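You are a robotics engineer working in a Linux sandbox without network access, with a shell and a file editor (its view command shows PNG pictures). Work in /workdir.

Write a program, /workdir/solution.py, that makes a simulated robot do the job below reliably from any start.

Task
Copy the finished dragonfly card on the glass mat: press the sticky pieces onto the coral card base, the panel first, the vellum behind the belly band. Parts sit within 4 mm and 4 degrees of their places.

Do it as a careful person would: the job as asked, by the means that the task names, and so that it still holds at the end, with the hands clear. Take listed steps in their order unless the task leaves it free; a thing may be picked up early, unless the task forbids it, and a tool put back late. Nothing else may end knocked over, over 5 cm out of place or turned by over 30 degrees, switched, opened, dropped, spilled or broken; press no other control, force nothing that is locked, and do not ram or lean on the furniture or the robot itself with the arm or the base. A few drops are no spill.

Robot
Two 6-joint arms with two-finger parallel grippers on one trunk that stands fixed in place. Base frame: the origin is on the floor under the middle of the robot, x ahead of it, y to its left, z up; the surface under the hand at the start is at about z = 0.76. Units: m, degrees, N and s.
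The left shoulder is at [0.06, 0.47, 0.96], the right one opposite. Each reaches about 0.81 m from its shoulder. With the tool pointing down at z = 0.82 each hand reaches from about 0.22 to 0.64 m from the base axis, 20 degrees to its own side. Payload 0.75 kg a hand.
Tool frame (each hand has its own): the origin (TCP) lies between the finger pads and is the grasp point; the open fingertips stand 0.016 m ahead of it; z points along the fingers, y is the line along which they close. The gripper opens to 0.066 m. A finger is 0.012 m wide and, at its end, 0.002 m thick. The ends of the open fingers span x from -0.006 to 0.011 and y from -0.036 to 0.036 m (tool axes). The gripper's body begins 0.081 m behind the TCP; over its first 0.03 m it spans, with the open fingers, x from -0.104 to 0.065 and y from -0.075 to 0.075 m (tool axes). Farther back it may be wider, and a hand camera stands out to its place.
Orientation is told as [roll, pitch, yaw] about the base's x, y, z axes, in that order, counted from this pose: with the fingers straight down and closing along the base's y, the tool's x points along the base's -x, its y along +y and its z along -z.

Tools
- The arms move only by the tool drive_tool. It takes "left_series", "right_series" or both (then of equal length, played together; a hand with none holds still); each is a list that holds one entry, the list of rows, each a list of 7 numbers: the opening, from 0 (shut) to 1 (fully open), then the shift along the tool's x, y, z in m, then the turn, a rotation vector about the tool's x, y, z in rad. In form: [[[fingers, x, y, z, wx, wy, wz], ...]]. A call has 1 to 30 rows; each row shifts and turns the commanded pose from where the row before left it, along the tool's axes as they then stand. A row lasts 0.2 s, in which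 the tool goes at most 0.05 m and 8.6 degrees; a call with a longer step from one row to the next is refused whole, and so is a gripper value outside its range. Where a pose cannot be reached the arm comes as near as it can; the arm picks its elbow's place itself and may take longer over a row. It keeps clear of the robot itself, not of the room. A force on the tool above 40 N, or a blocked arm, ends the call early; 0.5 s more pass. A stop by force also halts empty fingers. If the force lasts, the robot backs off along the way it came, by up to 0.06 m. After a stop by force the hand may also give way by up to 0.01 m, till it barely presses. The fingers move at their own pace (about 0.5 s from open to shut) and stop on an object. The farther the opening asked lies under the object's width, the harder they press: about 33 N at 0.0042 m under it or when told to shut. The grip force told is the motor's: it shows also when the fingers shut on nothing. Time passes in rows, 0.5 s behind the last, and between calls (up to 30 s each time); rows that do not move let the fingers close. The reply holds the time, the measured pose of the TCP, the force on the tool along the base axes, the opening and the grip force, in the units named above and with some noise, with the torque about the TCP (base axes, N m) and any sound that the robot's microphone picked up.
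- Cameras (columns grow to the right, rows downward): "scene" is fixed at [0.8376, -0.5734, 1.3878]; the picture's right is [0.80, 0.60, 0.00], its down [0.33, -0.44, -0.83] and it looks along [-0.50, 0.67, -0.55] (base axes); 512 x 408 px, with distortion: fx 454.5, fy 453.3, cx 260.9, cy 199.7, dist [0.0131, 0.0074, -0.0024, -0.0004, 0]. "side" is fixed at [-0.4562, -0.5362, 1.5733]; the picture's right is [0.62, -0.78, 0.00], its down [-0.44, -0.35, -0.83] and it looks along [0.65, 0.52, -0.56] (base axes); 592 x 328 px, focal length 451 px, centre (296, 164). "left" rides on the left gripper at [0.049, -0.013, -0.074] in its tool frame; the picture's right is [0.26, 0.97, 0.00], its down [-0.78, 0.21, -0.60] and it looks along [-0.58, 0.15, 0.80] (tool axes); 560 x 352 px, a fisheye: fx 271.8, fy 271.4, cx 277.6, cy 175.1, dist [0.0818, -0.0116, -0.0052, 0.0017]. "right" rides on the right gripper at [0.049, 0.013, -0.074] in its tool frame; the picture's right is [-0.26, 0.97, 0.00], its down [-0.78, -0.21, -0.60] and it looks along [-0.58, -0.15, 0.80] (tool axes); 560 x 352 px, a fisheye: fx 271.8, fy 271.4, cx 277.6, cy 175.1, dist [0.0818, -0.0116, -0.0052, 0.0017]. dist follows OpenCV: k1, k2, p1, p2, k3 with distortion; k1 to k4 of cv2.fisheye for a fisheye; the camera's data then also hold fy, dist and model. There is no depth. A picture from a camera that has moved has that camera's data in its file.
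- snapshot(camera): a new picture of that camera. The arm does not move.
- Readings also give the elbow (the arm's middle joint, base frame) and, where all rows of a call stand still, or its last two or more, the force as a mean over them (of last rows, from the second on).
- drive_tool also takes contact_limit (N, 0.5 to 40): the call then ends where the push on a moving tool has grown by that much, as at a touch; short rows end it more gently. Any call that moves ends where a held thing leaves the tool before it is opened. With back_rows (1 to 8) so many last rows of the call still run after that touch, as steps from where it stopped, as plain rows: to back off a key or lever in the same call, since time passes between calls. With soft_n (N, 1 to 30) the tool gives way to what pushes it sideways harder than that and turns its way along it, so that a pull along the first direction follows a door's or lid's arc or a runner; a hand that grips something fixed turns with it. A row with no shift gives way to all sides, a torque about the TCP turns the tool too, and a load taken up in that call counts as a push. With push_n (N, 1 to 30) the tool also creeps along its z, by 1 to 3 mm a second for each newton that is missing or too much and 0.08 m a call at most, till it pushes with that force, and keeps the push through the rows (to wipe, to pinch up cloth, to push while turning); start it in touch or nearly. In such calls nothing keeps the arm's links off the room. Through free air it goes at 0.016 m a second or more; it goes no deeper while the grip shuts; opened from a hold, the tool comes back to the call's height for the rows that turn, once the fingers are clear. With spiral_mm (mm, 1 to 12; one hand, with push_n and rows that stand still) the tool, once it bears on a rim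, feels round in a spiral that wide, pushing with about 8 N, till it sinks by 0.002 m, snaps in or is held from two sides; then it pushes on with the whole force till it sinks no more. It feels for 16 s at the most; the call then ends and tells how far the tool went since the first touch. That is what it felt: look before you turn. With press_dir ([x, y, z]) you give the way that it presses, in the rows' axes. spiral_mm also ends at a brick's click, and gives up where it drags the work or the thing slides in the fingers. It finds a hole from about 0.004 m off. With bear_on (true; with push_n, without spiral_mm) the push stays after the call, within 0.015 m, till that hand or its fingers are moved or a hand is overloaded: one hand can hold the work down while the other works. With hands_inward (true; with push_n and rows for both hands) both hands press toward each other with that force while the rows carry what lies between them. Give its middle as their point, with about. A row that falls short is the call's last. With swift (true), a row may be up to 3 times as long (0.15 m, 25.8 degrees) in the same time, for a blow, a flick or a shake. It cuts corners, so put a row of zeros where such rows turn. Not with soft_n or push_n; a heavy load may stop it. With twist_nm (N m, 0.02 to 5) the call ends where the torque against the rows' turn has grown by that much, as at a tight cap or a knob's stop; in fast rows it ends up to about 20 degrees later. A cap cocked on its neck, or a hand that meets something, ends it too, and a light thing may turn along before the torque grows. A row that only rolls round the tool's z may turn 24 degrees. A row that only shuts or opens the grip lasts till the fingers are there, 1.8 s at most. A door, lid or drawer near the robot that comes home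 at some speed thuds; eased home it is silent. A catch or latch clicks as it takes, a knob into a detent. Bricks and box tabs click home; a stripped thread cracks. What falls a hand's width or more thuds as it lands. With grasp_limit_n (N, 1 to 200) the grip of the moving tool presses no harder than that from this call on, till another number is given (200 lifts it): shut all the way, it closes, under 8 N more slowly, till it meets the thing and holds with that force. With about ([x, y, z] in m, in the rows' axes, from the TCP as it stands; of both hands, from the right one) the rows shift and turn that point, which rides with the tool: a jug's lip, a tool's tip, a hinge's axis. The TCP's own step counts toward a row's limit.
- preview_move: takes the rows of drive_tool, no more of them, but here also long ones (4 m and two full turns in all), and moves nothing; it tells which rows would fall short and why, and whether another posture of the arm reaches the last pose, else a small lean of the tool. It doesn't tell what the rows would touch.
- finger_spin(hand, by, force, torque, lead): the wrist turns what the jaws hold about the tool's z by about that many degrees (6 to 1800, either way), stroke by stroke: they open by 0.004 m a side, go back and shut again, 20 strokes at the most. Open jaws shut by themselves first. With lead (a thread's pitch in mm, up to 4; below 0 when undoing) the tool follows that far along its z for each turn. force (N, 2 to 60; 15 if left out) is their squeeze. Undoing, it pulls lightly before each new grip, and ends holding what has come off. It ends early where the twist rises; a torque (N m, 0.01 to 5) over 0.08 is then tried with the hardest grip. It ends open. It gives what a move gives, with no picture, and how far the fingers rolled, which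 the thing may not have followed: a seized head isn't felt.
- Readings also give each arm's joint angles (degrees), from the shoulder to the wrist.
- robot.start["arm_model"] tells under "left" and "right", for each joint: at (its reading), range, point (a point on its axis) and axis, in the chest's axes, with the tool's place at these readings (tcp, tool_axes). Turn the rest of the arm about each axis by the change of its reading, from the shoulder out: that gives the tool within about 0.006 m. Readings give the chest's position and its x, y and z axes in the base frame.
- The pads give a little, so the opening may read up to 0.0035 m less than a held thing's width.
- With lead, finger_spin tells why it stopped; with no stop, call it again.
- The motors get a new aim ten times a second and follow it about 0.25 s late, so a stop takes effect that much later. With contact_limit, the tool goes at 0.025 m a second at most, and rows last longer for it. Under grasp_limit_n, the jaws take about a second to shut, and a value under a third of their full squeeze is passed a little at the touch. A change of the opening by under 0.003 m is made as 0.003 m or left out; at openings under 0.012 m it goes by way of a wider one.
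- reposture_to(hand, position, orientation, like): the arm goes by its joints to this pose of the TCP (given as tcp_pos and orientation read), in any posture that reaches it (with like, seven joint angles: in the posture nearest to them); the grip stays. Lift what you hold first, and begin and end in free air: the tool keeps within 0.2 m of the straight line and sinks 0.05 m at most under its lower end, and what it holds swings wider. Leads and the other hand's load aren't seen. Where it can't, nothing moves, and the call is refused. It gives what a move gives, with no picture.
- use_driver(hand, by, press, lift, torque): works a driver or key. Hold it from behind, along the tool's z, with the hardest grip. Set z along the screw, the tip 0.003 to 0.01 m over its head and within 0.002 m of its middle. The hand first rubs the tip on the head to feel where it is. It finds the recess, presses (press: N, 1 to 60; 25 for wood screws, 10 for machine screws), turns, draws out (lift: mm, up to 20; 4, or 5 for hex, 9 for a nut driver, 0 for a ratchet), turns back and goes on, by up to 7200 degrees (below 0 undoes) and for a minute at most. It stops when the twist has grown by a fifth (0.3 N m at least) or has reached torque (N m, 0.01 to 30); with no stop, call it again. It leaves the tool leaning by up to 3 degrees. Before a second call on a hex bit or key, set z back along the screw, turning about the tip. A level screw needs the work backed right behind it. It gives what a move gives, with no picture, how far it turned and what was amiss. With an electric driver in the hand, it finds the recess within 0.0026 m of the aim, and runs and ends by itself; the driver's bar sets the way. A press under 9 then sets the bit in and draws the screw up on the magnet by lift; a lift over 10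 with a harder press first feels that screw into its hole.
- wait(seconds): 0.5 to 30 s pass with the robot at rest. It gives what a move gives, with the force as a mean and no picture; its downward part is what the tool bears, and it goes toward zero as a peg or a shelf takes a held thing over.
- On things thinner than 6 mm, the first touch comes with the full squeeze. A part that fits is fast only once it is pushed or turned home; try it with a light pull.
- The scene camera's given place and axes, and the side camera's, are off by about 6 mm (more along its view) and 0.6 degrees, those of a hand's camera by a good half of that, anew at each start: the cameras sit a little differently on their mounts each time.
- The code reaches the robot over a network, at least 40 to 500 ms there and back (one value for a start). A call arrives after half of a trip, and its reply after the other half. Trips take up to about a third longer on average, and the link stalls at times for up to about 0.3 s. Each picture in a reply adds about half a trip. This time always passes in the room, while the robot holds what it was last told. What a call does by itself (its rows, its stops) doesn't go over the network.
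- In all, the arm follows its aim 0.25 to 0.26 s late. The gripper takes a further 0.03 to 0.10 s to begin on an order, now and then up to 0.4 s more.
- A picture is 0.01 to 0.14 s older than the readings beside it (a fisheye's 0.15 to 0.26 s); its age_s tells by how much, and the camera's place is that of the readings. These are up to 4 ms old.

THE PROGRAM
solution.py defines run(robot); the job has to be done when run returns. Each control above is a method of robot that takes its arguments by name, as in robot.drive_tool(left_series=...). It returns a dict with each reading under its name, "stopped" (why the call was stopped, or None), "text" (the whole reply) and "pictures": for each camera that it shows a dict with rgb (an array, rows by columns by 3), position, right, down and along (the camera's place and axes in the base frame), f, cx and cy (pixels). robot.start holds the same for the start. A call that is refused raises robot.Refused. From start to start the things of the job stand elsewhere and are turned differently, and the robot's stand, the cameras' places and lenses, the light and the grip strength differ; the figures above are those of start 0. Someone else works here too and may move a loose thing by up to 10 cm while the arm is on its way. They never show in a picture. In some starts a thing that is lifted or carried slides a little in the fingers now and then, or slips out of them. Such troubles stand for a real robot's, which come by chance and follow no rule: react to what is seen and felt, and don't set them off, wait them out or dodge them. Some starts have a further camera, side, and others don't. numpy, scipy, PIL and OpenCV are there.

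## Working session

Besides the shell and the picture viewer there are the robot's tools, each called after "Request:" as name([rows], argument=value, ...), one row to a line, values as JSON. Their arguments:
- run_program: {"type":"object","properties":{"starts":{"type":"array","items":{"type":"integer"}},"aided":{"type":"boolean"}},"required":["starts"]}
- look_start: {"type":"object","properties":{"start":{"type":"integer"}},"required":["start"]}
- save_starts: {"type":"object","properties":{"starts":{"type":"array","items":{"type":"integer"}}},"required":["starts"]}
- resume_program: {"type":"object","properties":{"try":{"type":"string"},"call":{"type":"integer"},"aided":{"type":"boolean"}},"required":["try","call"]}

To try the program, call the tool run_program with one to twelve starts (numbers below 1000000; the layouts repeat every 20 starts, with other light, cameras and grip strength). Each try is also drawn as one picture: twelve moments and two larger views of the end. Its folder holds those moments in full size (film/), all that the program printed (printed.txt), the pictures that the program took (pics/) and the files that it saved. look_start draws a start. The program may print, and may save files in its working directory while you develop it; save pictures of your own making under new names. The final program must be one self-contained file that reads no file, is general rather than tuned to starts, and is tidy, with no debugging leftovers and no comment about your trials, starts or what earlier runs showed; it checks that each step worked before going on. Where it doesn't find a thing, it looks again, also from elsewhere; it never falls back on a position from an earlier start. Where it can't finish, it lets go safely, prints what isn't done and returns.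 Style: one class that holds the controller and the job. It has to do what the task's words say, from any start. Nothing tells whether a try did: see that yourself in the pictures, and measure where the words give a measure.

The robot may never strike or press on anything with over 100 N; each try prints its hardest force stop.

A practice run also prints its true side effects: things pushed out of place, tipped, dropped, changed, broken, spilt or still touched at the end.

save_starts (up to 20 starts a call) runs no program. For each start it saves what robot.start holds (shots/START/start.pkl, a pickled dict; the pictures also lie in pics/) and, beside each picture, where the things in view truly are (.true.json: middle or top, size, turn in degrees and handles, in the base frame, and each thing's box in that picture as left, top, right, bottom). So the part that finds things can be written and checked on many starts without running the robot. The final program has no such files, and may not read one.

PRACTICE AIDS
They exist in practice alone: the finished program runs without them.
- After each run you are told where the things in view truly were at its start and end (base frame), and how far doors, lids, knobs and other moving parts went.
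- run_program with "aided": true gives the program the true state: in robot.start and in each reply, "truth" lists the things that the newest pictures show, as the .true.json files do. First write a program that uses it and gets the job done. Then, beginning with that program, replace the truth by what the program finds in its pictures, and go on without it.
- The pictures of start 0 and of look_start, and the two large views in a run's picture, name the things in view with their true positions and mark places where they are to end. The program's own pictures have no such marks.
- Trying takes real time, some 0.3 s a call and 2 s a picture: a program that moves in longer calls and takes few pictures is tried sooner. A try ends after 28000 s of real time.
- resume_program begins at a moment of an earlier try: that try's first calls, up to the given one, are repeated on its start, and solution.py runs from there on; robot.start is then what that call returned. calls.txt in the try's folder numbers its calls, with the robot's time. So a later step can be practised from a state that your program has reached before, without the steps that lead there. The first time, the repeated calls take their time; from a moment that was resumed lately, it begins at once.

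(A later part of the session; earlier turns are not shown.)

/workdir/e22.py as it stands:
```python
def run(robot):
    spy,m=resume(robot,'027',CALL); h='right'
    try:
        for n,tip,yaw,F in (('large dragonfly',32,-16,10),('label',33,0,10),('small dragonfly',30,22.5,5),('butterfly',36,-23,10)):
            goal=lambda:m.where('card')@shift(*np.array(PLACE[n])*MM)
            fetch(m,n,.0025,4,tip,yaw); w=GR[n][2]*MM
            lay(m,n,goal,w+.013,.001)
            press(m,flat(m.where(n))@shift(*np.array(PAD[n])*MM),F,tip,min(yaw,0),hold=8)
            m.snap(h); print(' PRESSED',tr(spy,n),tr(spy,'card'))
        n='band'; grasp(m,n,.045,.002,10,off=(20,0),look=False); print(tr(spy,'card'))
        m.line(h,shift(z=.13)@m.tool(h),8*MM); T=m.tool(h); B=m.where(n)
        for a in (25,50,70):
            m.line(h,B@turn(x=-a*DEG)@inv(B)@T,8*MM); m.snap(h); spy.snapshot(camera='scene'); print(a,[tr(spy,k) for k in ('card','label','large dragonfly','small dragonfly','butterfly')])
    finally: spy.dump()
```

```bash
cd /workdir; cat core.py
```

```text
from types import SimpleNamespace

import cv2
import numpy as np
from numpy.linalg import inv, norm
from scipy.spatial.transform import Rotation

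HANDS = ('left', 'right')
JOINTS = [0, 1, 3, 4, 5, 6]
MM, DEG = 0.001, np.pi / 180
TABLE = 0.76
FULL_OPENING = 66 * MM

# Outlines of the die-cuts in tenths of a millimetre, counter-clockwise round their middles.
BUTTERFLY = """-44,124 -70,103 -84,74 -78,46 -54,12 -59,8 -92,11 -109,2 -120,-15 -126,-37 -110,-58 -86,-68
    -70,-67 -46,-52 -40,-53 -34,-63 -36,-85 -32,-101 -13,-119 12,-124 34,-109 42,-90 41,-68 24,-40 32,-36
    74,-44 100,-36 118,-16 126,6 126,25 112,44 80,60 64,60 22,41 18,47 22,78 10,100 -18,120"""
SMALL_DRAGONFLY = """193,136 180,141 142,140 106,123 65,91 29,50 21,49 4,64 -16,60 -22,50 -20,33 -25,26
    -100,32 -143,22 -168,9 -192,-18 -194,-35 -179,-47 -149,-55 -125,-55 -84,-46 -81,-53 -99,-83 -103,-123
    -95,-139 -80,-141 -50,-128 -30,-110 -6,-62 -3,-34 5,-28 12,-34 40,-96 51,-133 60,-141 74,-141 82,-133
    82,-121 70,-105 35,-29 35,-13 44,-13 84,-37 126,-46 181,-38 192,-31 194,-22 173,1 146,14 99,21 38,11
    32,25 41,31 109,46 149,68 187,109"""
LARGE_DRAGONFLY = """-249,256 -255,228 -253,209 -238,166 -216,130 -252,115 -263,99 -256,88 -238,76 -221,72
    -217,64 -275,43 -293,27 -293,15 -281,2 -250,-15 -212,-25 -176,-27 -173,-34 -180,-49 -172,-57 -150,-59
    -126,-54 -80,-24 -70,-27 -136,-212 -154,-233 -156,-247 -148,-261 -128,-267 -111,-257 -108,-227 -44,-62
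    -38,-57 -30,-62 -27,-81 -17,-100 14,-123 34,-120 42,-104 41,-85 48,-81 98,-118 151,-137 173,-138
    211,-128 213,-117 205,-86 209,-82 241,-83 248,-77 243,-63 211,-28 273,-3 293,19 283,47 265,67 231,89
    170,105 87,96 10,71 5,79 23,90 32,105 25,132 11,141 -3,142 -19,135 -30,120 -38,119 -82,198 -126,241
    -153,256 -187,266 -223,267"""

# A finger's silhouette as its camera sees it, in mm (tool axes, y counted outward from the pad).
FINGER_EDGES = [((8.15, 2.43, 14.51), (15.54, 17.99, -21.86)),
                ((3.84, 0, 15.5), (-1.19, 0, 15.1)),
                ((-1.84, -0.05, 14.56), (-16.5, 4.02, -25.95))]
FINGER_MIDDLE = (3, 8, -2)
FINGER_SHADOW = [(8.5, 2, 15.9), (8.5, 0, 15.9), (-1.7, 0, 15.5), (-16.5, 4, -26), (-31, 8, -66), (-60, 8, -100),
                 (-60, 90, -100), (22, 90, -35), (22, 27, -30), (15.5, 18, -22)]


def frame(rotation, origin):
    return np.vstack([np.column_stack([rotation, origin]), [0, 0, 0, 1]])


def rotation(vector):
    return cv2.Rodrigues(np.array(vector, float))[0]


def shift(x=0.0, y=0.0, z=0.0):
    return frame(np.eye(3), [x, y, z])


def turn(x=0.0, y=0.0, z=0.0):
    return frame(rotation([x, y, z]), [0, 0, 0])


def step_of(pose):
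    """A pose as shift and rotation vector."""
    return np.r_[pose[:3, 3], Rotation.from_matrix(pose[:3, :3]).as_rotvec()]


def pose_of(step):
    return frame(rotation(step[3:]), step[:3])


def carry(pose, points):
    return points @ pose[:3, :3].T + pose[:3, 3]


def unit(vectors):
    return vectors / (norm(vectors, axis=-1, keepdims=True) + 1e-12)


def tool_pose(position, orientation):
    return frame(Rotation.from_euler('xyz', orientation, degrees=True).as_matrix() * [-1, 1, -1], position)


def rectangle(width, height):
    return np.array([(1, 1), (-1, 1), (-1, -1), (1, -1)]) * [width / 2 * MM, height / 2 * MM]


def die_cut(text):
    return np.array([pair.split(',') for pair in text.split()], float) * MM / 10


class CardMaker:
    def __init__(self, robot):
        self.robot = robot
        self.now = robot.start
        self.arms = {hand: self.make_arm(hand) for hand in HANDS}
        self.things = {}
        self.slots = {}
        self.doubt = np.zeros((0, 0))
        for hand in HANDS:
            self.add_unknown((hand, 'joints'), np.array([1, 1, 1, 3, 3, 3]) * DEG)
            self.add_unknown((hand, 'camera'), np.repeat([4 * MM, 0.4 * DEG], 3))
        self.add_thing('card', rectangle(133, 181), (1, -0.5, 0), 4)
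        self.add_thing('board', rectangle(240, 200), (0, 0, -1), 5)
        self.add_thing('panel', rectangle(123, 173), (1, -1, 0), 4)
        self.add_thing('vellum', rectangle(123, 27), (0, 0, 1), 2)
        self.add_thing('band', rectangle(123, 27), (0.5, -1, 0), 2)
        self.add_thing('label', rectangle(55, 13.5), (-0.75, 0.5, 0.5), 1.2)
        self.add_thing('large dragonfly', die_cut(LARGE_DRAGONFLY), (0, 1, 0), 2)
        self.add_thing('small dragonfly', die_cut(SMALL_DRAGONFLY), (0, 1, 0), 1.3)
        self.add_thing('butterfly', die_cut(BUTTERFLY), (0, 1, 0), 1)
        self.add_unknown('fingers', np.zeros(6))

    # ---------------------------------------------------------------- kinematics

    def make_arm(self, hand):
        model = self.now['arm_model'][hand]
        chest = np.array(self.now['chest position'])
        picture = self.now['pictures'][hand]
        axes = np.array([picture['right'], picture['down'], picture['along']]).T
        camera = frame(Rotation.from_matrix(axes).as_matrix(), picture['position'])
        return SimpleNamespace(
            at=np.radians(model['at'])[JOINTS], limits=np.radians(model['range'])[JOINTS],
            points=np.array(model['point'])[JOINTS] + chest, axes=unit(np.array(model['axis'])[JOINTS]),
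            tool=frame(Rotation.from_matrix(np.array(model['tool_axes']).T).as_matrix(), model['tcp'] + chest),
            mount=inv(self.reading(hand)) @ camera, offsets=np.zeros(6),
            aim=self.reading(hand), grip=1.0, way=np.zeros(6),
            slack=np.radians([[0, -0.95, -0.55, 0, 0, 0], [0.15, 1.05, 0.33, 0, 0, 0]]).T,
            slack_doubt=np.array([np.diag([0.5, width]) ** 2 for width in (0.1, 0.4, 0.15, 0, 0, 0)]) * DEG ** 2)

    def reading(self, hand):
        return tool_pose(self.now[hand + '_tcp_pos'], self.now[hand + '_orientation'])

    def forward(self, hand, angles):
        """The tool's pose at these joint angles, and its Jacobian."""
        arm = self.arms[hand]
        pose, points, axes = np.eye(4), [], []
        for point, axis, angle in zip(arm.points, arm.axes, angles - arm.at):
            points.append(carry(pose, point))
            axes.append(pose[:3, :3] @ axis)
            swing = rotation(axis * angle)
            pose = pose @ frame(swing, point - swing @ point)
        pose = pose @ arm.tool
        return pose, np.hstack([np.cross(axes, pose[:3, 3] - points), axes]).T

    @staticmethod
    def gap(start, goal):
        """The shift and the turn, along the base's axes, from one pose to another."""
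        return np.r_[goal[:3, 3] - start[:3, 3], step_of(goal @ inv(start))[3:]]

    def inverse(self, hand, goal, angles):
        low, high = self.arms[hand].limits.T
        for _ in range(50):
            pose, jacobian = self.forward(hand, angles)
            error = self.gap(pose, goal)
            if np.abs(error).max() < 1e-5:
                return angles
            change = np.linalg.solve(jacobian.T @ jacobian + 1e-6 * np.eye(6), jacobian.T @ error)
            angles = np.clip(angles + change * min(1, 0.3 / np.abs(change).max()), low, high)
        raise RuntimeError(f'the {hand} hand cannot reach {goal[:3, 3].round(3)}')

    def angles(self, hand):
        """The joint readings, sharpened by the finer reading of the tool's pose."""
        angles = np.radians(self.now[hand + '_joint angles'])[JOINTS]
        pose, jacobian = self.forward(hand, angles)
        weight = np.repeat([7.0, 1.2], 3)
        system = np.vstack([jacobian * weight[:, None], np.eye(6)])
        target = np.r_[self.gap(pose, self.reading(hand)) * weight, np.zeros(6)]
        return angles + np.linalg.lstsq(system, target, rcond=None)[0]

    def tool(self, hand):
        """Where the tool truly is, as far as the pictures have shown."""
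        return self.forward(hand, self.angles(hand) + self.arms[hand].offsets)[0]

    # ---------------------------------------------------------------- motion

    def command(self, hand, aims, **options):
        arm, rows = self.arms[hand], []
        for aim in aims:
            step = step_of(inv(arm.aim) @ aim)
            count = int(max(1, np.ceil(norm(step[:3]) / 0.048), np.ceil(norm(step[3:]) / 0.145)))
            step /= count
            rows += [[arm.grip, *rotation(step[3:] * i).T @ step[:3], *step[3:]] for i in range(count)]
            arm.aim = aim
        for first in range(0, len(rows), 30):
            series = [np.array(rows[first:first + 30]).tolist()]
            self.now = self.robot.drive_tool(**{hand + '_series': series}, **options)
            if self.now['stopped']:
                arm.aim = self.reading(hand)
                return False
        return True

    def follow(self, hand, path, free=True):
        """Lead the joints through a list of readings, aiming ahead of them by their slack."""
        arm = self.arms[hand]
        start = mark = self.angles(hand)
        aims, run = [], np.zeros(6)
        for angles in path:
            moves = np.abs(angles - mark) > 0.03 * DEG
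            way = np.where(moves, np.sign(angles - mark), arm.way)
            run = np.where(way == arm.way, run, 0) + moves * np.abs(angles - mark)
            arm.way, mark = way, np.where(moves, angles, mark)
            aimed = angles + arm.slack[:, 0] + way * arm.slack[:, 1]
            aims.append(self.forward(hand, aimed)[0])
        done = self.command(hand, aims + aims[-1:])
        if done and free:
            self.learn_slack(hand, aimed, self.angles(hand) - start, run)
        return done

    def learn_slack(self, hand, aimed, moved, run):
        """A joint rests short of its aim by a sag plus its friction; track both for each joint."""
        arm = self.arms[hand]
        travel = 0.02 * DEG + 0.012 * norm(moved[1:3]) + 0.004 * norm(moved)
        for joint, seen in enumerate(aimed - self.angles(hand)):
            sticky = arm.slack[joint, 1] > 0
            row = np.array([1, arm.way[joint]])
            doubt = arm.slack_doubt[joint] + np.diag([1, 0.1 * sticky]) * travel ** 2
            surprise = seen - row @ arm.slack[joint]
            if sticky and abs(moved[joint]) < 0.03 * DEG and run[joint] > 0:
                arm.slack[joint] += np.array([arm.way[joint], 0.5]) * min(run[joint], 0.1 * DEG) / 2
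            elif not sticky or run[joint] > 0:
                gain = doubt @ row / (row @ doubt @ row + ((0.08 if joint < 3 else 0.25) * DEG) ** 2)
                arm.slack[joint] += gain * surprise
                doubt = doubt - np.outer(gain, row @ doubt)
            arm.slack_doubt[joint] = doubt

    def travel(self, hand, goal):
        """Go through free air, turning each joint evenly."""
        start, offsets = self.angles(hand), self.arms[hand].offsets
        end = self.inverse(hand, goal, start + offsets) - offsets
        count = int(np.abs(end - start).max() / (4.5 * DEG)) + 1
        return self.follow(hand, np.linspace(start, end, count + 1)[1:])

    def line(self, hand, goal, pace=15 * MM, free=True):
        """Go along a straight line, by at most pace a row."""
        offsets = self.arms[hand].offsets
        angles, start, path = self.angles(hand) + offsets, self.tool(hand), []
        gap = self.gap(start, goal)
        count = int(max(norm(gap[:3]), norm(gap[3:]) * 0.2) / pace) + 1
        for part in np.linspace(0, 1, count + 1)[1:]:
            pose = frame(rotation(gap[3:] * part) @ start[:3, :3], start[:3, 3] + gap[:3] * part)
            angles = self.inverse(hand, pose, angles)
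            path.append(angles - offsets)
        return self.follow(hand, path, free)

    def settle(self, hand, goal, within=1.0 * MM, tries=6):
        for _ in range(tries):
            gap = self.gap(self.tool(hand), goal)
            if norm(gap[:3]) < within and norm(gap[3:]) < 0.7 * DEG:
                return True
            self.line(hand, goal)
        return False

    def set_grip(self, hand, opening, force=200):
        arm = self.arms[hand]
        arm.grip = float(np.clip(opening / FULL_OPENING, 0, 1))
        self.command(hand, [arm.aim], grasp_limit_n=force)
        return self.now[hand + '_gripper_width']

    # ---------------------------------------------------------------- what is known of hands and things

    def add_unknown(self, name, spread):
        self.slots[name] = slice(len(self.doubt), len(self.doubt) + 6)
        self.doubt = np.pad(self.doubt, (0, 6))
        self.loosen(name, spread)

    def loosen(self, name, spread):
        slot = self.slots[name]
        self.doubt[slot, slot] += np.diag(np.square(spread))

    def add_thing(self, name, corners, colour, spacing):
        """A flat thing is known by its outline and by the mix of colours that is higher inside it."""
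        ring = np.vstack([corners, corners[:1]])
        along = np.r_[0, np.cumsum(norm(np.diff(ring, axis=0), axis=1))]
        marks = np.arange(0.5, along[-1] / MM / spacing) * spacing * MM
        before, points, after = (np.column_stack([np.interp(marks + lead, along, ring[:, 0]),
                                                  np.interp(marks + lead, along, ring[:, 1]), 0 * marks])
                                 for lead in (-0.6 * MM, 0, 0.6 * MM))
        smooth = norm(after - before, axis=1) > 1.1 * MM
        tangents = unit(after - before)[smooth]
        self.things[name] = SimpleNamespace(
            name=name, corners=corners, colour=np.float32(colour), points=points[smooth], tangents=tangents,
            normals=np.cross(tangents, [0, 0, 1]), pose=np.eye(4), holder=None)
        self.add_unknown(name, np.zeros(6))

    def put(self, name, pose, spread, holder=None):
        """Start afresh on a thing's pose, which counts from its holder's tool or from the base."""
        slot = self.slots[name]
        self.doubt[slot, :] = self.doubt[:, slot] = 0
        self.loosen(name, spread)
        self.things[name].pose, self.things[name].holder = pose, holder

    def where(self, name):
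        thing = self.things[name]
        return self.tool(thing.holder) @ thing.pose if thing.holder else thing.pose

    def fingers(self, view):
        points, tangents, normals = [], [], []
        for side in ([1, 1, 1], [1, -1, 1]):
            for start, end in np.array(FINGER_EDGES) * MM:
                line = np.linspace(start, end, int(norm(end - start) / (2.2 * MM)) + 4)
                points.append((line + [0, view.opening / 2, 0]) * side)
                tangents.append(np.tile(unit(end - start), (len(line), 1)) * side)
                normals.append(unit(line - np.array(FINGER_MIDDLE) * MM) * side)
        return SimpleNamespace(name='fingers', colour=np.float32([-1, 0, 0]), points=np.vstack(points),
                               tangents=np.vstack(tangents), normals=np.vstack(normals),
                               pose=np.eye(4), holder=view.hand)

    def correct(self, change):
        for hand, arm in self.arms.items():
            arm.offsets = arm.offsets + change[self.slots[hand, 'joints']]
            arm.mount = arm.mount @ pose_of(change[self.slots[hand, 'camera']])
        for name, thing in self.things.items():
            thing.pose = thing.pose @ pose_of(change[self.slots[name]])

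    # ---------------------------------------------------------------- seeing

    def snap(self, hand):
        picture = self.robot.snapshot(camera=hand)['pictures'][hand]
        return self.make_view(hand, picture)

    def make_view(self, hand, picture):
        view = SimpleNamespace(hand=hand, lens=picture, rgb=picture['rgb'].astype(np.float32),
                               angles={h: self.angles(h) for h in HANDS}, opening=self.now[hand + '_gripper_width'])
        hidden = np.zeros(view.rgb.shape[:2], np.uint8)
        corners = np.array(FINGER_SHADOW) * MM + [0, view.opening / 2, 0]
        ring = np.linspace(corners, np.roll(corners, -1, axis=0), 8, axis=1).reshape(-1, 3)
        for side in ([1, 1, 1], [1, -1, 1]):
            cv2.fillPoly(hidden, [np.int32(self.project(view, carry(inv(self.arms[hand].mount), ring * side)) + 0.5)], 1)
        view.clear = np.float32(1 - cv2.dilate(hidden, np.ones((5, 5))))
        self.loosen((hand, 'joints'), np.array([0.03, 0.03, 0.03, 0.1, 0.1, 0.1]) * DEG)
        return view

    def without(self, view, *names):
        """The same view, with what these things cover left out."""
        clear = view.clear.copy()
        for thing in (self.things[name] for name in names):
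            pixels = self.project(view, carry(inv(self.camera(view)) @ self.seen_at(view, thing), thing.points))
            cv2.fillPoly(clear, [np.int32(pixels + 0.5)], 0)
        return SimpleNamespace(**{**vars(view), 'clear': clear})

    def stance(self, view, hand):
        return self.forward(hand, view.angles[hand] + self.arms[hand].offsets)

    def camera(self, view):
        return self.stance(view, view.hand)[0] @ self.arms[view.hand].mount

    def seen_at(self, view, thing):
        return self.stance(view, thing.holder)[0] @ thing.pose if thing.holder else thing.pose

    @staticmethod
    def project(view, points):
        """Pixels of points that are given in the fisheye camera's frame."""
        lens = view.lens
        radius = norm(points[..., :2], axis=-1) + 1e-12
        angle = np.minimum(np.arctan2(radius, points[..., 2]), 1.3)
        scale = angle * np.polyval([*lens['dist'][::-1], 1], angle ** 2) / radius
        return points[..., :2] * scale[..., None] * [lens['f'], lens['fy']] + [lens['cx'], lens['cy']]

    @staticmethod
    def sample(image, pixels):
        pixels = pixels.astype(np.float32)
        return cv2.remap(image, pixels[..., 0], pixels[..., 1], cv2.INTER_LINEAR)

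    def find_edges(self, view, thing, reach):
        """Across each point of the outline, the steepest fall in the thing's colour within reach."""
        pose = inv(self.camera(view)) @ self.seen_at(view, thing)
        pixels, ahead, outward = (self.project(view, carry(pose, thing.points + 1e-4 * lead))
                                  for lead in (0, thing.tangents, thing.normals))
        ahead = unit(ahead - pixels)
        across = ahead[:, ::-1] * [-1, 1]
        across *= np.sign(np.sum(across * (outward - pixels), axis=1, keepdims=True))
        offsets = np.arange(-reach - 1.5, reach + 1.6, 0.5)
        probes = pixels[:, None] + offsets[:, None] * across[:, None]
        image = view.rgb @ thing.colour
        profile = sum(self.sample(image, probes + side * ahead[:, None]) for side in (-1, 0, 1)) / 3
        clear = np.ones_like(view.clear) if thing.name == 'fingers' else view.clear
        free = self.sample(clear, probes) > 0.99
        fall = np.where(free[:, :-4] & free[:, 4:], profile[:, :-4] - profile[:, 4:], np.nan)
        offsets = offsets[2:-2]
        best = np.nan_to_num(fall * np.exp(-0.5 * (offsets / (reach + 1)) ** 2))[:, 1:-1].argmax(axis=1) + 1
        before, peak, after = (fall[np.arange(len(best)), best + i] for i in (-1, 0, 1))
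        found = (peak > 5) & (before + after < 2 * peak - 1e-3) & (np.abs(before - after) < 2 * (2 * peak - before - after))
        if found.any():
            found &= peak > 0.25 * np.median(peak[found])
        place = offsets[best][found] + 0.25 * (before - after)[found] / (before + after - 2 * peak)[found]
        return SimpleNamespace(thing=thing, points=thing.points[found], across=across[found], miss=place,
                               pixels=pixels[found] + place[:, None] * across[found],
                               in_view=np.isfinite(fall[:, len(offsets) // 2]).sum())

    def edge_equations(self, view, edges):
        """How far the found edges lie from the expected ones, and how that hangs on each unknown."""
        camera, pose = self.camera(view), self.seen_at(view, edges.thing)
        points = carry(pose, edges.points)
        miss, *nudged = (np.sum((edges.pixels - self.project(view, carry(inv(camera), points + nudge)))
                                * edges.across, axis=1) for nudge in np.vstack([np.zeros(3), 1e-5 * np.eye(3)]))
        slope = (miss - np.array(nudged)).T / 1e-5

        def about(origin, axes):
            return np.hstack([slope @ axes, np.cross(points - origin[:3, 3], slope) @ axes])

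        rows = np.zeros((len(points), len(self.doubt)))
        rows[:, self.slots[edges.thing.name]] += about(pose, pose[:3, :3])
        rows[:, self.slots[view.hand, 'camera']] -= about(camera, camera[:3, :3])
        for hand, sign in ((view.hand, -1), (edges.thing.holder, 1)):
            if hand:
                tool, jacobian = self.stance(view, hand)
                rows[:, self.slots[hand, 'joints']] += sign * about(tool, np.eye(3)) @ jacobian
        return rows, miss

    def fit(self, view, thing, reach=6, share=0.6, least=0.25):
        """Fit hands and things to one outline (an iterated Kalman step); undone if the outline isn't there."""
        kept = [(arm, arm.offsets, arm.mount) for arm in self.arms.values()]
        poses = {name: other.pose for name, other in self.things.items()}
        total, spread = np.zeros(len(self.doubt)), np.eye(len(self.doubt))
        for span in [r for r in (20, 13, 9, 6, 4, 3, 2, 2) if r <= reach]:
            edges = self.find_edges(view, thing, span)
            for _ in range(3):
                rows, miss = self.edge_equations(view, edges)
                weight = 1 / (1 + (miss / (0.3 * span)) ** 2) / 0.8 ** 2
                spread = np.eye(len(total)) + self.doubt @ (rows.T * weight) @ rows
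                change = np.linalg.solve(spread, self.doubt @ (rows.T * weight) @ (miss + rows @ total)) - total
                self.correct(change)
                total += change
        edges = self.find_edges(view, thing, 2)
        hits = np.sum(np.abs(edges.miss) < 0.9)
        self.last = (int(hits), int(edges.in_view), len(thing.points))
        if hits >= max(share * edges.in_view, least * len(thing.points)):
            self.doubt = np.linalg.solve(spread, self.doubt)
            self.doubt = (self.doubt + self.doubt.T) / 2
            return True
        for arm, offsets, mount in kept:
            arm.offsets, arm.mount = offsets, mount
        for name, pose in poses.items():
            self.things[name].pose = pose
        return False

    def search(self, view, thing, plane, span, yaws, grain, apart=()):
        """Slide and turn the outline over a plane; the pose at which the picture's edges suit it best."""
        size = int(norm(thing.corners, axis=1).max() / grain) + 2
        xs, ys = (np.arange(-n, n + 1) * grain for n in (np.array(span) / grain).astype(int) + size)
        grid = carry(plane, np.stack([*np.meshgrid(xs, ys), np.zeros((len(ys), len(xs)))], axis=-1))
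        pixels = self.project(view, carry(inv(self.camera(view)), grid))
        image = cv2.GaussianBlur(self.sample(view.rgb @ thing.colour, pixels), (0, 0), 1.2)
        clear = self.sample(view.clear, pixels) > 0.99
        for name in apart:
            other = self.things[name]
            clear &= np.any(np.abs(carry(inv(other.pose), grid)[..., :2]) > other.corners.max(axis=0) + 10 * MM, axis=-1)
        slope = np.dstack(np.gradient(image)[::-1]) * cv2.erode(np.uint8(clear), np.ones((5, 5)))[..., None]
        slope /= norm(slope, axis=2, keepdims=True) + 3
        best = (-1, plane)
        for yaw in yaws:
            cells = np.round(carry(turn(z=yaw), thing.points) / grain).astype(int) + size
            stencil = np.zeros((2 * size + 1, 2 * size + 1, 2), np.float32)
            np.add.at(stencil, (cells[:, 1], cells[:, 0]), -carry(turn(z=yaw), thing.normals)[:, :2] / len(cells))
            _, score, _, (column, row) = cv2.minMaxLoc(cv2.matchTemplate(np.float32(slope), stencil, cv2.TM_CCORR))
            if score > best[0]:
                best = (score, plane @ shift(xs[column + size], ys[row + size]) @ turn(z=yaw))
        return best

    def align_camera(self, view):
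        """Find how the hand's camera sits by the outline of the hand's own fingers."""
        arm, fingers = self.arms[view.hand], self.fingers(view)
        image = cv2.GaussianBlur(np.log(view.rgb.max(axis=2) + 10), (0, 0), 1.5)
        steps = np.arange(-10, 10.1, 1) * MM
        shifts = np.stack(np.meshgrid(steps, steps, steps[::2]), axis=-1).reshape(-1, 1, 3)
        inside, outside = (self.sample(image, self.project(view, carry(inv(arm.mount), fingers.points + lead) - shifts))
                           for lead in (-1.5 * MM * fingers.normals, 1.5 * MM * fingers.normals))
        best = shifts[np.tanh(2 * (outside - inside)).sum(axis=1).argmax(), 0]
        mount, arm.mount = arm.mount, arm.mount @ shift(*best)
        if self.fit(view, fingers, 9):
            return True
        arm.mount = mount
        return False
```

```bash
cd /workdir; cat dev.py
```

```text
import pickle, json
np.set_printoptions(precision=2, suppress=True, linewidth=200)
def rpy_of(T): return Rotation.from_matrix(T[:3,:3]*[-1,1,-1]).as_euler('xyz',degrees=True)
def show(T): return np.r_[T[:3,3]*1e3,Rotation.from_matrix(T[:3,:3]).as_euler('xyz',degrees=True)]
def showt(T): return np.r_[T[:3,3]*1e3,rpy_of(T)]
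def mmdeg(g): return np.r_[g[:3]/MM,g[3:]/DEG]
def overlay(m,view,things,k=2):
    im=cv2.resize(view.lens['rgb'],None,fx=k,fy=k,interpolation=cv2.INTER_CUBIC)
    for t in things:
        t=m.fingers(view) if t=='fingers' else m.things[t]
        for u in m.project(view,carry(inv(m.camera(view))@m.seen_at(view,t),t.points)):
            cv2.circle(im,tuple(int(round(v*k+(k-1)/2)) for v in u),1,(0,255,0),-1)
    return im
class Spy:
    def __init__(s,robot): s.r=robot; s.start=robot.start; s.Refused=robot.Refused; s.log=[('start',{},robot.start,None)]; s.m=None; s.truth={}; s.note(robot.start)
    def note(s,r):
        for t in r.get('truth') or []: s.truth[t['name']]=t
    def __getattr__(s,n):
        def call(**kw):
            r=getattr(s.r,n)(**kw); s.note(r)
            st={h:dict(aim=a.aim.copy(),way=a.way.copy(),slack=a.slack.copy(),offsets=a.offsets.copy(),mount=a.mount.copy()) for h,a in s.m.arms.items()} if s.m else None
            if st: st['things']={n:(t.pose.copy(),t.holder) for n,t in s.m.things.items()}
            s.log.append((n,kw,r,st))
            if r.get('stopped'): print('STOPPED',len(s.log)-1,r['stopped'])
            return r
        return call
    def dump(s): pickle.dump(s.log,open('log.pkl','wb'))
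TN={'card':'coral card base','board':'topper board','panel':'embossed coral panel','vellum':'vellum strip','band':'pearled belly band','label':'sentiment label','butterfly':'die-cut butterfly','small dragonfly':'small dragonfly','large dragonfly':'large dragonfly'}
def tr(spy,n):
    t=spy.truth.get(TN[n]); return t and (t['centre'],t['yaw'],t['tilt'],t['foot_top_z'])
_n=[0]
def keep(m,view,things,tag=''):
    _n[0]+=1; cv2.imwrite('o%02d_%s.png'%(_n[0],tag),overlay(m,view,things)[...,::-1])
def level(x,y,z,yaw=-90): return shift(x,y,z)@turn(z=yaw*DEG)
FLAT=np.array([10*MM,10*MM,0.1*MM,0.05*DEG,0.05*DEG,3*DEG])
SEAT={'vellum':(0,-75,16),'band':(0,-20,16.3),'label':(55,35,18.3),'butterfly':(98,-50,19.8),'small dragonfly':(52,84,19.8),'large dragonfly':(-52,56,19.8)}
def resync(m,h,pos,ori):
    T=tool_pose(pos,ori); q=m.inverse(h,T,m.angles(h)); like=np.insert(np.degrees(q),2,0)
    m.now=m.robot.reposture_to(hand=h,position=list(pos),orientation=list(ori),like=like.tolist()); m.arms[h].aim=T
def survey_right(m):
    h='right'
    resync(m,h,[.38,-.24,.98],[0,30,-90])
    v=m.snap(h); print('fingers',m.align_camera(v),m.last)
    sc,P=m.search(v,m.things['board'],level(.39,-.25,.766),(.2,.1),np.arange(-20,21,3)*DEG,2*MM)
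    m.put('board',P,FLAT); print('board',sc,m.fit(v,m.things['board'],13),m.last,show(m.where('board')))
    keep(m,v,['board','fingers'],'survey')
def lean(T,tip=30,yaw=0):
    # tool pose over a level frame T (local x right, y away): closing along local y, fingers lean to the left
    return T@turn(z=(90+yaw)*DEG)@tool_pose([0,0,0],[0,tip,-90])
TIP=np.array([-1.7,0,15.6])*MM
def rows_to(m,h,goals,grip):
    a=m.arms[h]; q=m.angles(h); aim=a.aim; rows=[]
    for G in goals:
        e=m.inverse(h,G,q)
        for x in np.linspace(q,e,int(np.abs(e-q).max()/(10*DEG))+2)[1:]:
            T=m.forward(h,x)[0]; rows.append([grip,*map(float,step_of(inv(aim)@T))]); aim=T
        q=e
    return rows
def pinch(P,pitch,psi=0,side=1):
    # P: level frame at the pinch point, y away from the robot; fingers point along +y, pitched down
    return P@turn(x=-pitch*DEG)@turn(z=psi*DEG)@frame(np.array([[-side,0,0],[0,0,side],[0,1,0]],float).T,[0,0,0])
def load(run):
    import glob
    L=pickle.load(open(glob.glob(f'/workdir/runs/{run}*/log.pkl' if '_' not in run else f'/workdir/runs/{run}/log.pkl')[0],'rb')); return L,CardMaker(SimpleNamespace(start=L[0][2]))
def restore(m,L,i,j=None):
    m.now=[r for n,k,r,s in L[:i+1] if 'left_tcp_pos' in r][-1]; st=L[i if j is None else j][3]
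    for h,a in m.arms.items():
        for k,v in st[h].items(): setattr(a,k,v.copy())
    for n,(p,hd) in st['things'].items(): m.things[n].pose=p.copy(); m.things[n].holder=hd
    if L[i][0]=='snapshot' and L[i][1]['camera'] in HANDS:
        h=L[i][1]['camera']; return m.make_view(h,L[i][2]['pictures'][h])
def snaps(L): return [i for i,l in enumerate(L) if l[0]=='snapshot']
STIFF=np.array([43,130,227,10,37,10.])
def push(m,h,force,tipv=TIP,hold=3):
    a=m.arms[h]; q=m.angles(h); T,J=m.forward(h,q+a.offsets); F=np.array([0,0,-force]); dq=J.T@np.r_[F,np.cross(T[:3,:3]@tipv,F)]/STIFF
    m.follow(h,[q+dq*k for k in (.33,.66,1)]+[q+dq]*hold,free=False)
    print(' push',force,np.degrees(dq),'moved',mmdeg(m.gap(T,m.tool(h))),m.now.get(h+'_mean force'))
def survey_card(m,h='right'):
    m.travel(h,tool_pose([.40,.0,.96],[0,30,-90])); v=m.snap(h); m.fit(v,m.fingers(v),4)
    sc,P=m.search(v,m.things['card'],level(.40,0,.778),(.16,.08),np.arange(-9,10,3)*DEG,2*MM)
    m.put('card',P,FLAT); print('card',sc,m.fit(v,m.things['card'],13),m.last,show(m.where('card'))); keep(m,v,['card'],'card')
def tipat(P,tip=30,yaw=0): return lean(P,tip,yaw)@shift(*-TIP)
def flat(P):
    return shift(*P[:3,3])@turn(z=np.arctan2(P[1,0],P[0,0]))
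def grasp(m,n,opening,depth,force,off=(0,0),yaw=0,tip=30,look=True,under=0):
    h='right'; m.set_grip(h,opening); G=lambda dz:tipat(flat(m.where(n))@shift(off[0]*MM,off[1]*MM,dz),tip,yaw)
    m.line(h,G(.03),25*MM); m.line(h,G(.012))
    v=m.snap(h); ok=m.fit(v,m.things[n],6); print(n,'hover',ok,m.last,show(m.where(n)))
    if look: keep(m,v,['fingers',n],'hover')
    m.settle(h,G(.008)); m.line(h,G(-depth-under),4*MM); m.settle(h,G(-depth-under),tries=2)
    if under: m.line(h,G(-depth),1*MM)
    print(' down',mmdeg(m.gap(G(-depth),m.tool(h))))
    w=m.set_grip(h,0,force); print(' grip',w,m.now[h+'_grasp_force'],mmdeg(m.gap(G(-depth),m.tool(h))))
    m.put(n,inv(m.tool(h))@m.where(n),FLAT*[.2,.2,5,40,40,1],h)
    m.line(h,shift(z=.025)@m.tool(h),5*MM)
    v=m.snap(h); ok=m.fit(v,m.things[n],9); print(' lifted',ok,m.last,show(m.where(n)),m.now[h+'_gripper_width'],tr(m.robot,n))
    if look: keep(m,v,['fingers',n],'lift')
    return ok
def lay(m,n,goal,opening,gap):
    h='right'; G=lambda dz:goal()@shift(z=dz)@inv(m.things[n].pose)
    m.line(h,G(.03),25*MM); m.line(h,G(.012)); v=m.snap(h); print(' over',m.fit(v,m.things['card'],6),m.last,m.fit(v,m.things[n],4),m.last); keep(m,v,['card',n],'over')
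    m.settle(h,G(.008)); m.line(h,G(gap),3*MM); print(' down',mmdeg(m.gap(G(gap),m.tool(h))))
    m.set_grip(h,opening); m.put(n,goal(),FLAT*[.3,.3,5,1,1,1]); m.line(h,shift(z=.025)@m.tool(h),5*MM)
    v=m.snap(h); m.fit(v,m.things['card'],4); print(' laid',m.fit(v,m.things[n],9),m.last,show(inv(goal())@m.where(n)),tr(m.robot,n)); keep(m,v,['card',n],'laid')
def press(m,P,force,tip=30,yaw=0,hold=3):
    h='right'; m.set_grip(h,0,5); G=lambda dz:tipat(P@shift(z=dz),tip,yaw)
    m.line(h,G(.012),25*MM); m.settle(h,G(.005)); m.line(h,G(-.002),2*MM,free=False); print(' touch',mmdeg(m.gap(G(0),m.tool(h))),m.now.get(h+'_mean force'))
    push(m,h,force,hold=hold); m.line(h,G(.02),5*MM)
def hook(P,theta,phi,opening,radius=.123,L=.010,gap=0):
    # P: the panel lying flat (top face); its left edge is raised by theta about a line radius to the right of it
    E=P@shift(x=-.0615+radius*(1-np.cos(theta*DEG)),z=-.002+radius*np.sin(theta*DEG))@turn(z=-90*DEG)
    return pinch(E,phi,0,-1)@shift(-.0034,-opening/2+gap,-(.0157-L))
def route(m,h,poses,free=True):
    off=m.arms[h].offsets; q=m.angles(h)+off; path=[]
    for T in poses: q=m.inverse(h,T,q); path.append(q-off)
    return m.follow(h,path,free)
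def both(m,tag,things=('panel','card')):
    for h in HANDS: keep(m,m.snap(h),things,tag+h)
    print(tag,tr(m.robot,'panel'),m.now['left_gripper_width'],m.now['left_grasp_force'])
def panel_low(m,spy):
    h='left'
    resync(m,'left',[.39,.27,.99],[0,30,90])
    survey_right(m); survey_card(m)
    v=m.snap(h); print('fingers',m.align_camera(v),m.last)
    sc,P=m.search(v,m.things['panel'],level(.39,.24,.8),(.16,.08),np.arange(-21,22,3)*DEG,2*MM,['card'])
    m.put('panel',P,FLAT); print('panel',sc,m.fit(v,m.things['panel'],13),m.last,m.fit(v,m.things['card'],9),m.last,show(m.where('panel')))
    m.travel('right',lean(m.where('card')@shift(.10,0,.15),52))
    P=m.where('panel'); m.travel(h,lean(P@shift(0.05,0,.13),30,180)); v=m.snap(h); print(m.fit(v,m.things['panel'],9),m.last,m.fit(m.without(v,'panel'),m.things['card'],6),m.last)
    d=.024; R=.111
    m.travel(h,shift(y=.02,z=.07)@hook(P,0,40,d)); v=m.snap(h); print(m.fit(v,m.things['panel'],9),m.last)
    m.set_grip(h,d); P=m.where('panel')
    m.line(h,hook(P,0,32,d,R,L=-.012,gap=.005)); v=m.snap(h); print(m.fit(v,m.things['panel'],6),m.last); P=m.where('panel'); print(show(P))
    m.settle(h,hook(P,0,32,d,R,L=-.008,gap=.003)); m.line(h,hook(P,0,32,d,R,gap=.002),5*MM); m.settle(h,hook(P,0,32,d,R,gap=.002))
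    route(m,h,[hook(P,t,32,d,R) for t in np.linspace(0,18,9)])
    m.set_grip(h,0,5)
    T=hook(P,32,32,.002,R); m.line(h,shift(z=.03)@T,6*MM); m.set_grip(h,0,15)
    m.put('panel',inv(T)@P@shift(x=R-.0615,z=-.002)@turn(y=32*DEG)@shift(x=.0615-R,z=.002),[.003,.002,.0005,1*DEG,1*DEG,2*DEG],h)
    m.things['panel'].colour=np.float32([.3,-1,0]); C=lambda:m.where('card')@shift(z=.002)
    tilted=lambda dz:C()@shift(x=.0615,z=-.002+dz)@turn(y=32*DEG)@shift(x=-.0615,z=.002)@inv(m.things['panel'].pose)
    m.line(h,tilted(.05),25*MM); m.line(h,tilted(.008))
    for i in range(2):
        v=m.snap('right'); print(m.fit(m.without(v,'panel'),m.things['card'],4),m.last,m.fit(v,m.things['panel'],9-5*i),m.last,show(inv(C())@m.where('panel')),tr(spy,'panel')); keep(m,v,['panel','card'],'over')
        m.settle(h,tilted(.004))
    m.line(h,tilted(0),3*MM)
    edge=carry(m.things['panel'].pose,np.array([-.0615,0,-.002])); print('edge',edge*1e3)
    P=C()@shift(y=-(edge[0]-.0034)*0); L=.0157-edge[2]; d=.02
    m.set_grip(h,d)
    th=np.degrees(np.arcsin((L*np.sin(50*DEG)+.002)/.123))
    route(m,h,[hook(P,32+(th-32)*t,32+18*t,d,L=L) for t in np.linspace(0,1,16)])
    m.put('panel',C()@shift(x=.0615,z=-.002)@turn(y=th*DEG)@shift(x=-.0615,z=.002),[.002,.002,.0005,.2*DEG,.5*DEG,2*DEG])
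    v=m.snap('right'); print('low',m.fit(m.without(v,'panel'),m.things['card'],4),m.last,m.fit(v,m.things['panel'],4),m.last,show(inv(C())@m.where('panel')),tr(spy,'panel')); keep(m,v,['panel','card'],'low')
def panel_all(m,spy):
    h='left'; panel_low(m,spy)
    r='right'; m.set_grip(r,0,5); G=lambda dz:tipat(flat(m.where('panel')@shift(x=.052))@shift(z=dz),35)
    m.travel(r,G(.03)); m.line(r,G(.01)); v=m.snap(r); m.fit(m.without(v,'panel'),m.things['card'],4); m.fit(v,m.things['panel'],4)
    m.settle(r,G(.004)); m.line(r,G(-.001),2*MM,free=False); push(m,r,2)
    m.line(h,shift(y=.016)@m.tool(h),2*MM)
    m.line(h,shift(y=.02,z=.08)@m.tool(h)); m.line(r,G(.05)); m.put('panel',m.where('card')@shift(z=.002),FLAT*[.3,.3,1,1,1,1])
    v=m.snap('right'); print(m.fit(v,m.things['card'],4),m.last,m.fit(v,m.things['panel'],4),m.last,show(inv(m.where('card'))@m.where('panel')),tr(spy,'panel')); keep(m,v,['panel','card'],'end')
PLACE={'vellum':(0,-44,2.5),'band':(0,-44,3.2),'large dragonfly':(-28.5,-28.2,6),'small dragonfly':(32,11.9,6),'label':(34.2,48.7,4.6),'butterfly':(-30.6,57.1,6)}
GR={'vellum':((0,0),0,27),'band':((0,0),0,27),'label':((0,0),0,13.5),'large dragonfly':((-4,-4.8),-23.5,47),'small dragonfly':((2.9,-3.3),22.5,23.4),'butterfly':((-.3,-.6),-31,20)}
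PAD={'vellum':(0,0),'band':(0,0),'label':(0,0),'large dragonfly':(-3,5),'small dragonfly':(3,-1),'butterfly':(0,1)}
def resume(robot,run,i):
    L,m=load(run); spy=Spy(robot); spy.m=m; m.robot=spy; restore(m,L,i); spy.log=L[:i+1]
    for l in L[:i+1]: spy.note(l[2])
    print('resumed; differs by',np.array(robot.start['right_tcp_pos'])-m.now['right_tcp_pos']); m.now=robot.start
    for h in HANDS:
        rows=[l[1][h+'_series'][0][-1][0] for l in L[:i+1] if h+'_series' in l[1]]; m.arms[h].grip=rows[-1] if rows else 1
        m.loosen((h,'joints'),np.full(6,.2*DEG)); m.doubt[m.slots[h,'camera'],m.slots[h,'camera']]*=.01; m.doubt[m.slots[h,'joints'],m.slots[h,'joints']]*=.1
    for n in m.things: m.loosen(n,FLAT*[.2,.2,1,1,1,.3])
    return spy,m
def fetch(m,n,depth,force,tip,yaw=None):
    h='right'; off,y,w=GR[n]; op=min(.066,(w+18)*MM)
    m.line(h,shift(z=.03)@m.tool(h),25*MM); m.set_grip(h,.066)
    m.travel(h,lean(m.where('board')@shift(SEAT[n][0]*MM,SEAT[n][1]*MM,.1))); v=m.snap(h); m.fit(v,m.things['board'],9)
    m.put(n,m.where('board')@shift(*np.array(SEAT[n])*MM),FLAT*[.1,.1,2,1,1,.5])
    grasp(m,n,op,depth,force,off,y if yaw is None else yaw,tip,under=.003); print(' board',tr(m.robot,'board'))
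    return tr(m.robot,'board')[2]==0 and m.now[h+'_gripper_width']>(w-3)*MM
def gauge(m,h):
    a=m.arms[h]; q=m.angles(h); qa=m.inverse(h,a.aim,q); T,J=m.forward(h,q+a.offsets)
    F=np.array([0,0,1.]); per=J.T@np.r_[F,np.cross(T[:3,:3]@TIP,F)]/STIFF
    return np.degrees(qa-q), np.degrees(per)
```

```bash
cd /workdir; sed -i 's/CALL/191/' e22.py; cat core.py dev.py e22.py > solution.py; cat e21.py; cat e20.py; cat sheet.py; cat lay.py; ls runs
```

```text
def run(robot):
    spy,m=resume(robot,'026',117); h='right'
    try:
        v=m.snap(h); print(m.fit(v,m.things['card'],4),m.last,m.fit(v,m.things['panel'],4),m.last)
        n='vellum'; goal=lambda:m.where('card')@shift(*np.array(PLACE[n])*MM); m.put(n,goal(),FLAT*[.3,.3,3,1,1,1])
        m.line(h,tipat(goal()@shift(z=.04))); v=m.snap(h); print(m.fit(v,m.things[n],6),m.last); keep(m,v,['card',n],'vel')
        for x in (0,.045,-.045): press(m,flat(m.where(n))@shift(x=x),10,30,hold=8)
        m.snap(h); print(tr(spy,n))
        for n,tip in (('band',30),('label',33)):
            fetch(m,n,.002,4,tip); w=GR[n][2]*MM
            lay(m,n,goal,w+.013,.001)
            for x in ((0,.04,-.04) if n=='band' else (0,.015,-.015)): press(m,flat(m.where(n))@shift(x=x),10,tip,hold=8)
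            m.snap(h); print(' PRESSED',tr(spy,n),tr(spy,'card'))
            P=m.where(n); grasp(m,n,w+.018,.002,4,tip=tip,look=False); print(tr(spy,'card'))
            if tr(spy,n)[0][2]<.79: print('STUCK'); m.put(n,P,FLAT*.1)
            else: print('LOOSE'); lay(m,n,goal,w+.013,.001)
    finally: spy.dump()
def run(robot):
    spy,m=resume(robot,'019',68); h='right'
    try:
        m.set_grip(h,0,5); G=lambda x,dz,y=0:tipat(flat(m.where('card'))@shift(x,y,dz),25)
        m.line(h,G(.07,.02)); v=m.snap(h); m.fit(v,m.things['card'],4); m.fit(v,m.things['panel'],4); print('before',tr(spy,'panel'),tr(spy,'card'))
        m.settle(h,G(.07,.006)); m.line(h,G(.07,.0008),2*MM); m.settle(h,G(.07,.0008),.5*MM,tries=3)
        for x in (.062,.058,.054):
            m.line(h,G(x,.0008,(.07-x)*.7),1*MM,free=False); m.snap(h); print(x,show(inv(m.where('card'))@m.tool(h)@shift(*TIP))[:3],m.now['right_ft_force'],tr(spy,'panel'),tr(spy,'card'))
        m.line(h,G(.07,.02))
        n='vellum'; m.line(h,shift(z=.03)@m.tool(h),25*MM); m.set_grip(h,.045)
        m.travel(h,lean(m.where('board')@shift(SEAT[n][0]*MM,SEAT[n][1]*MM,.1))); v=m.snap(h); m.fit(v,m.things['board'],9)
        m.put(n,m.where('board')@shift(*np.array(SEAT[n])*MM),FLAT*[.1,.1,2,1,1,.5])
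        x=.014; depth=.007; G=lambda dz:tipat(flat(m.where(n))@shift(x,0,dz-depth))
        m.line(h,G(.03),25*MM); m.line(h,G(.019)); v=m.snap(h); print('TRY',x,m.fit(v,m.things[n],9),m.last)
        m.settle(h,G(.015)); m.line(h,G(0),4*MM); m.settle(h,G(0),tries=2); m.set_grip(h,0,4)
        def look(tag): v=m.snap(h); keep(m,v,[],'v'+tag); print('  ',tag,round((m.tool(h)@shift(*TIP))[2,3]*1e3+depth*1e3,1),m.now[h+'_gripper_width'],tr(spy,n),tr(spy,'board')[2:])
        for dz in (10,25,35,45,60):
            m.line(h,G(dz*MM),3*MM); look(str(dz))
        G=lambda dz:tipat(flat(m.where('card'))@shift(x,-.044,.002+dz-depth))
        m.line(h,G(.06))
        for dz in (45,30,20,13,8):
            m.line(h,G(dz*MM),3*MM); look('d%d'%dz); keep(m,m.snap('scene') if 0 else m.snap(h),[],'x') if 0 else 0
        m.set_grip(h,.04); m.line(h,G(.04),5*MM); look('end')
    finally: spy.dump()
import sys,glob,cv2,lib
run=sys.argv[1]; k=float(sys.argv[2]); n=int(sys.argv[3]); pats=sys.argv[4:] or ['o*']
fs=[f for p in pats for f in sorted(glob.glob(f'runs/{run}*/{p}.png'))]
ims=[lib.lab(cv2.resize(cv2.imread(f)[...,::-1],None,fx=k,fy=k,interpolation=cv2.INTER_AREA),f.split('/')[1][-8:]+' '+f.split('/')[-1][:-4]) for f in fs]
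lib.save('v/a.png',lib.tile(ims,n)); print(len(fs))
LAY=[[(0.377, 0.284, -90.0), (0.385, 0.1, -90.0), (0.371, -0.134, -95.0)], [(0.385, 0.287, -83.0), (0.385, 0.1, -90.0), (0.356, -0.159, -86.0)], [(0.349, 0.212, -92.0), (0.385, 0.0, -90.0), (0.364, -0.235, -91.0)], [(0.361, 0.217, -93.0), (0.385, 0.0, -90.0), (0.365, -0.23, -82.0)], [(0.421, 0.171, -90.0), (0.435, 0.0, -90.0), (0.41, -0.248, -92.0)], [(0.362, 0.301, -93.0), (0.385, 0.1, -90.0), (0.366, -0.139, -91.0)], [(0.377, 0.312, -90.0), (0.385, 0.1, -90.0), (0.359, -0.157, -90.0)], [(0.41, 0.285, -99.0), (0.435, 0.05, -90.0), (0.416, -0.207, -89.0)], [(0.387, 0.156, -96.0), (0.385, -0.05, -90.0), (0.368, -0.293, -81.0)], [(0.378, 0.287, -90.0), (0.385, 0.1, -90.0), (0.365, -0.13, -87.0)], [(0.377, 0.118, -88.0), (0.385, -0.1, -90.0), (0.358, -0.37, -91.0)], [(0.368, 0.226, -93.0), (0.385, 0.05, -90.0), (0.386, -0.199, -84.0)], [(0.36, 0.224, -90.0), (0.385, 0.0, -90.0), (0.367, -0.23, -82.0)], [(0.369, 0.197, -90.0), (0.385, 0.0, -90.0), (0.359, -0.251, -94.0)], [(0.382, 0.209, -89.0), (0.385, 0.0, -90.0), (0.348, -0.214, -91.0)], [(0.368, 0.329, -93.0), (0.385, 0.1, -90.0), (0.357, -0.134, -90.0)], [(0.366, 0.215, -95.0), (0.385, 0.0, -90.0), (0.359, -0.253, -90.0)], [(0.367, 0.274, -90.0), (0.385, 0.1, -90.0), (0.361, -0.164, -83.0)], [(0.371, 0.234, -102.0), (0.385, 0.0, -90.0), (0.391, -0.27, -90.0)], [(0.351, 0.301, -87.0), (0.385, 0.1, -90.0), (0.366, -0.181, -84.0)]]
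002_start1
003_start0
004_start0
005_start0
006_start0
007_start0
008_start0
009_start0
010_start0
011_start0
012_start0
013_start0
014_start0
015_start0
016_start0
017_start0
018_start0
019_start0
020_start0
021_start0
022_start0
023_start0
024_start0
025_start0
026_start0
027_start0
```

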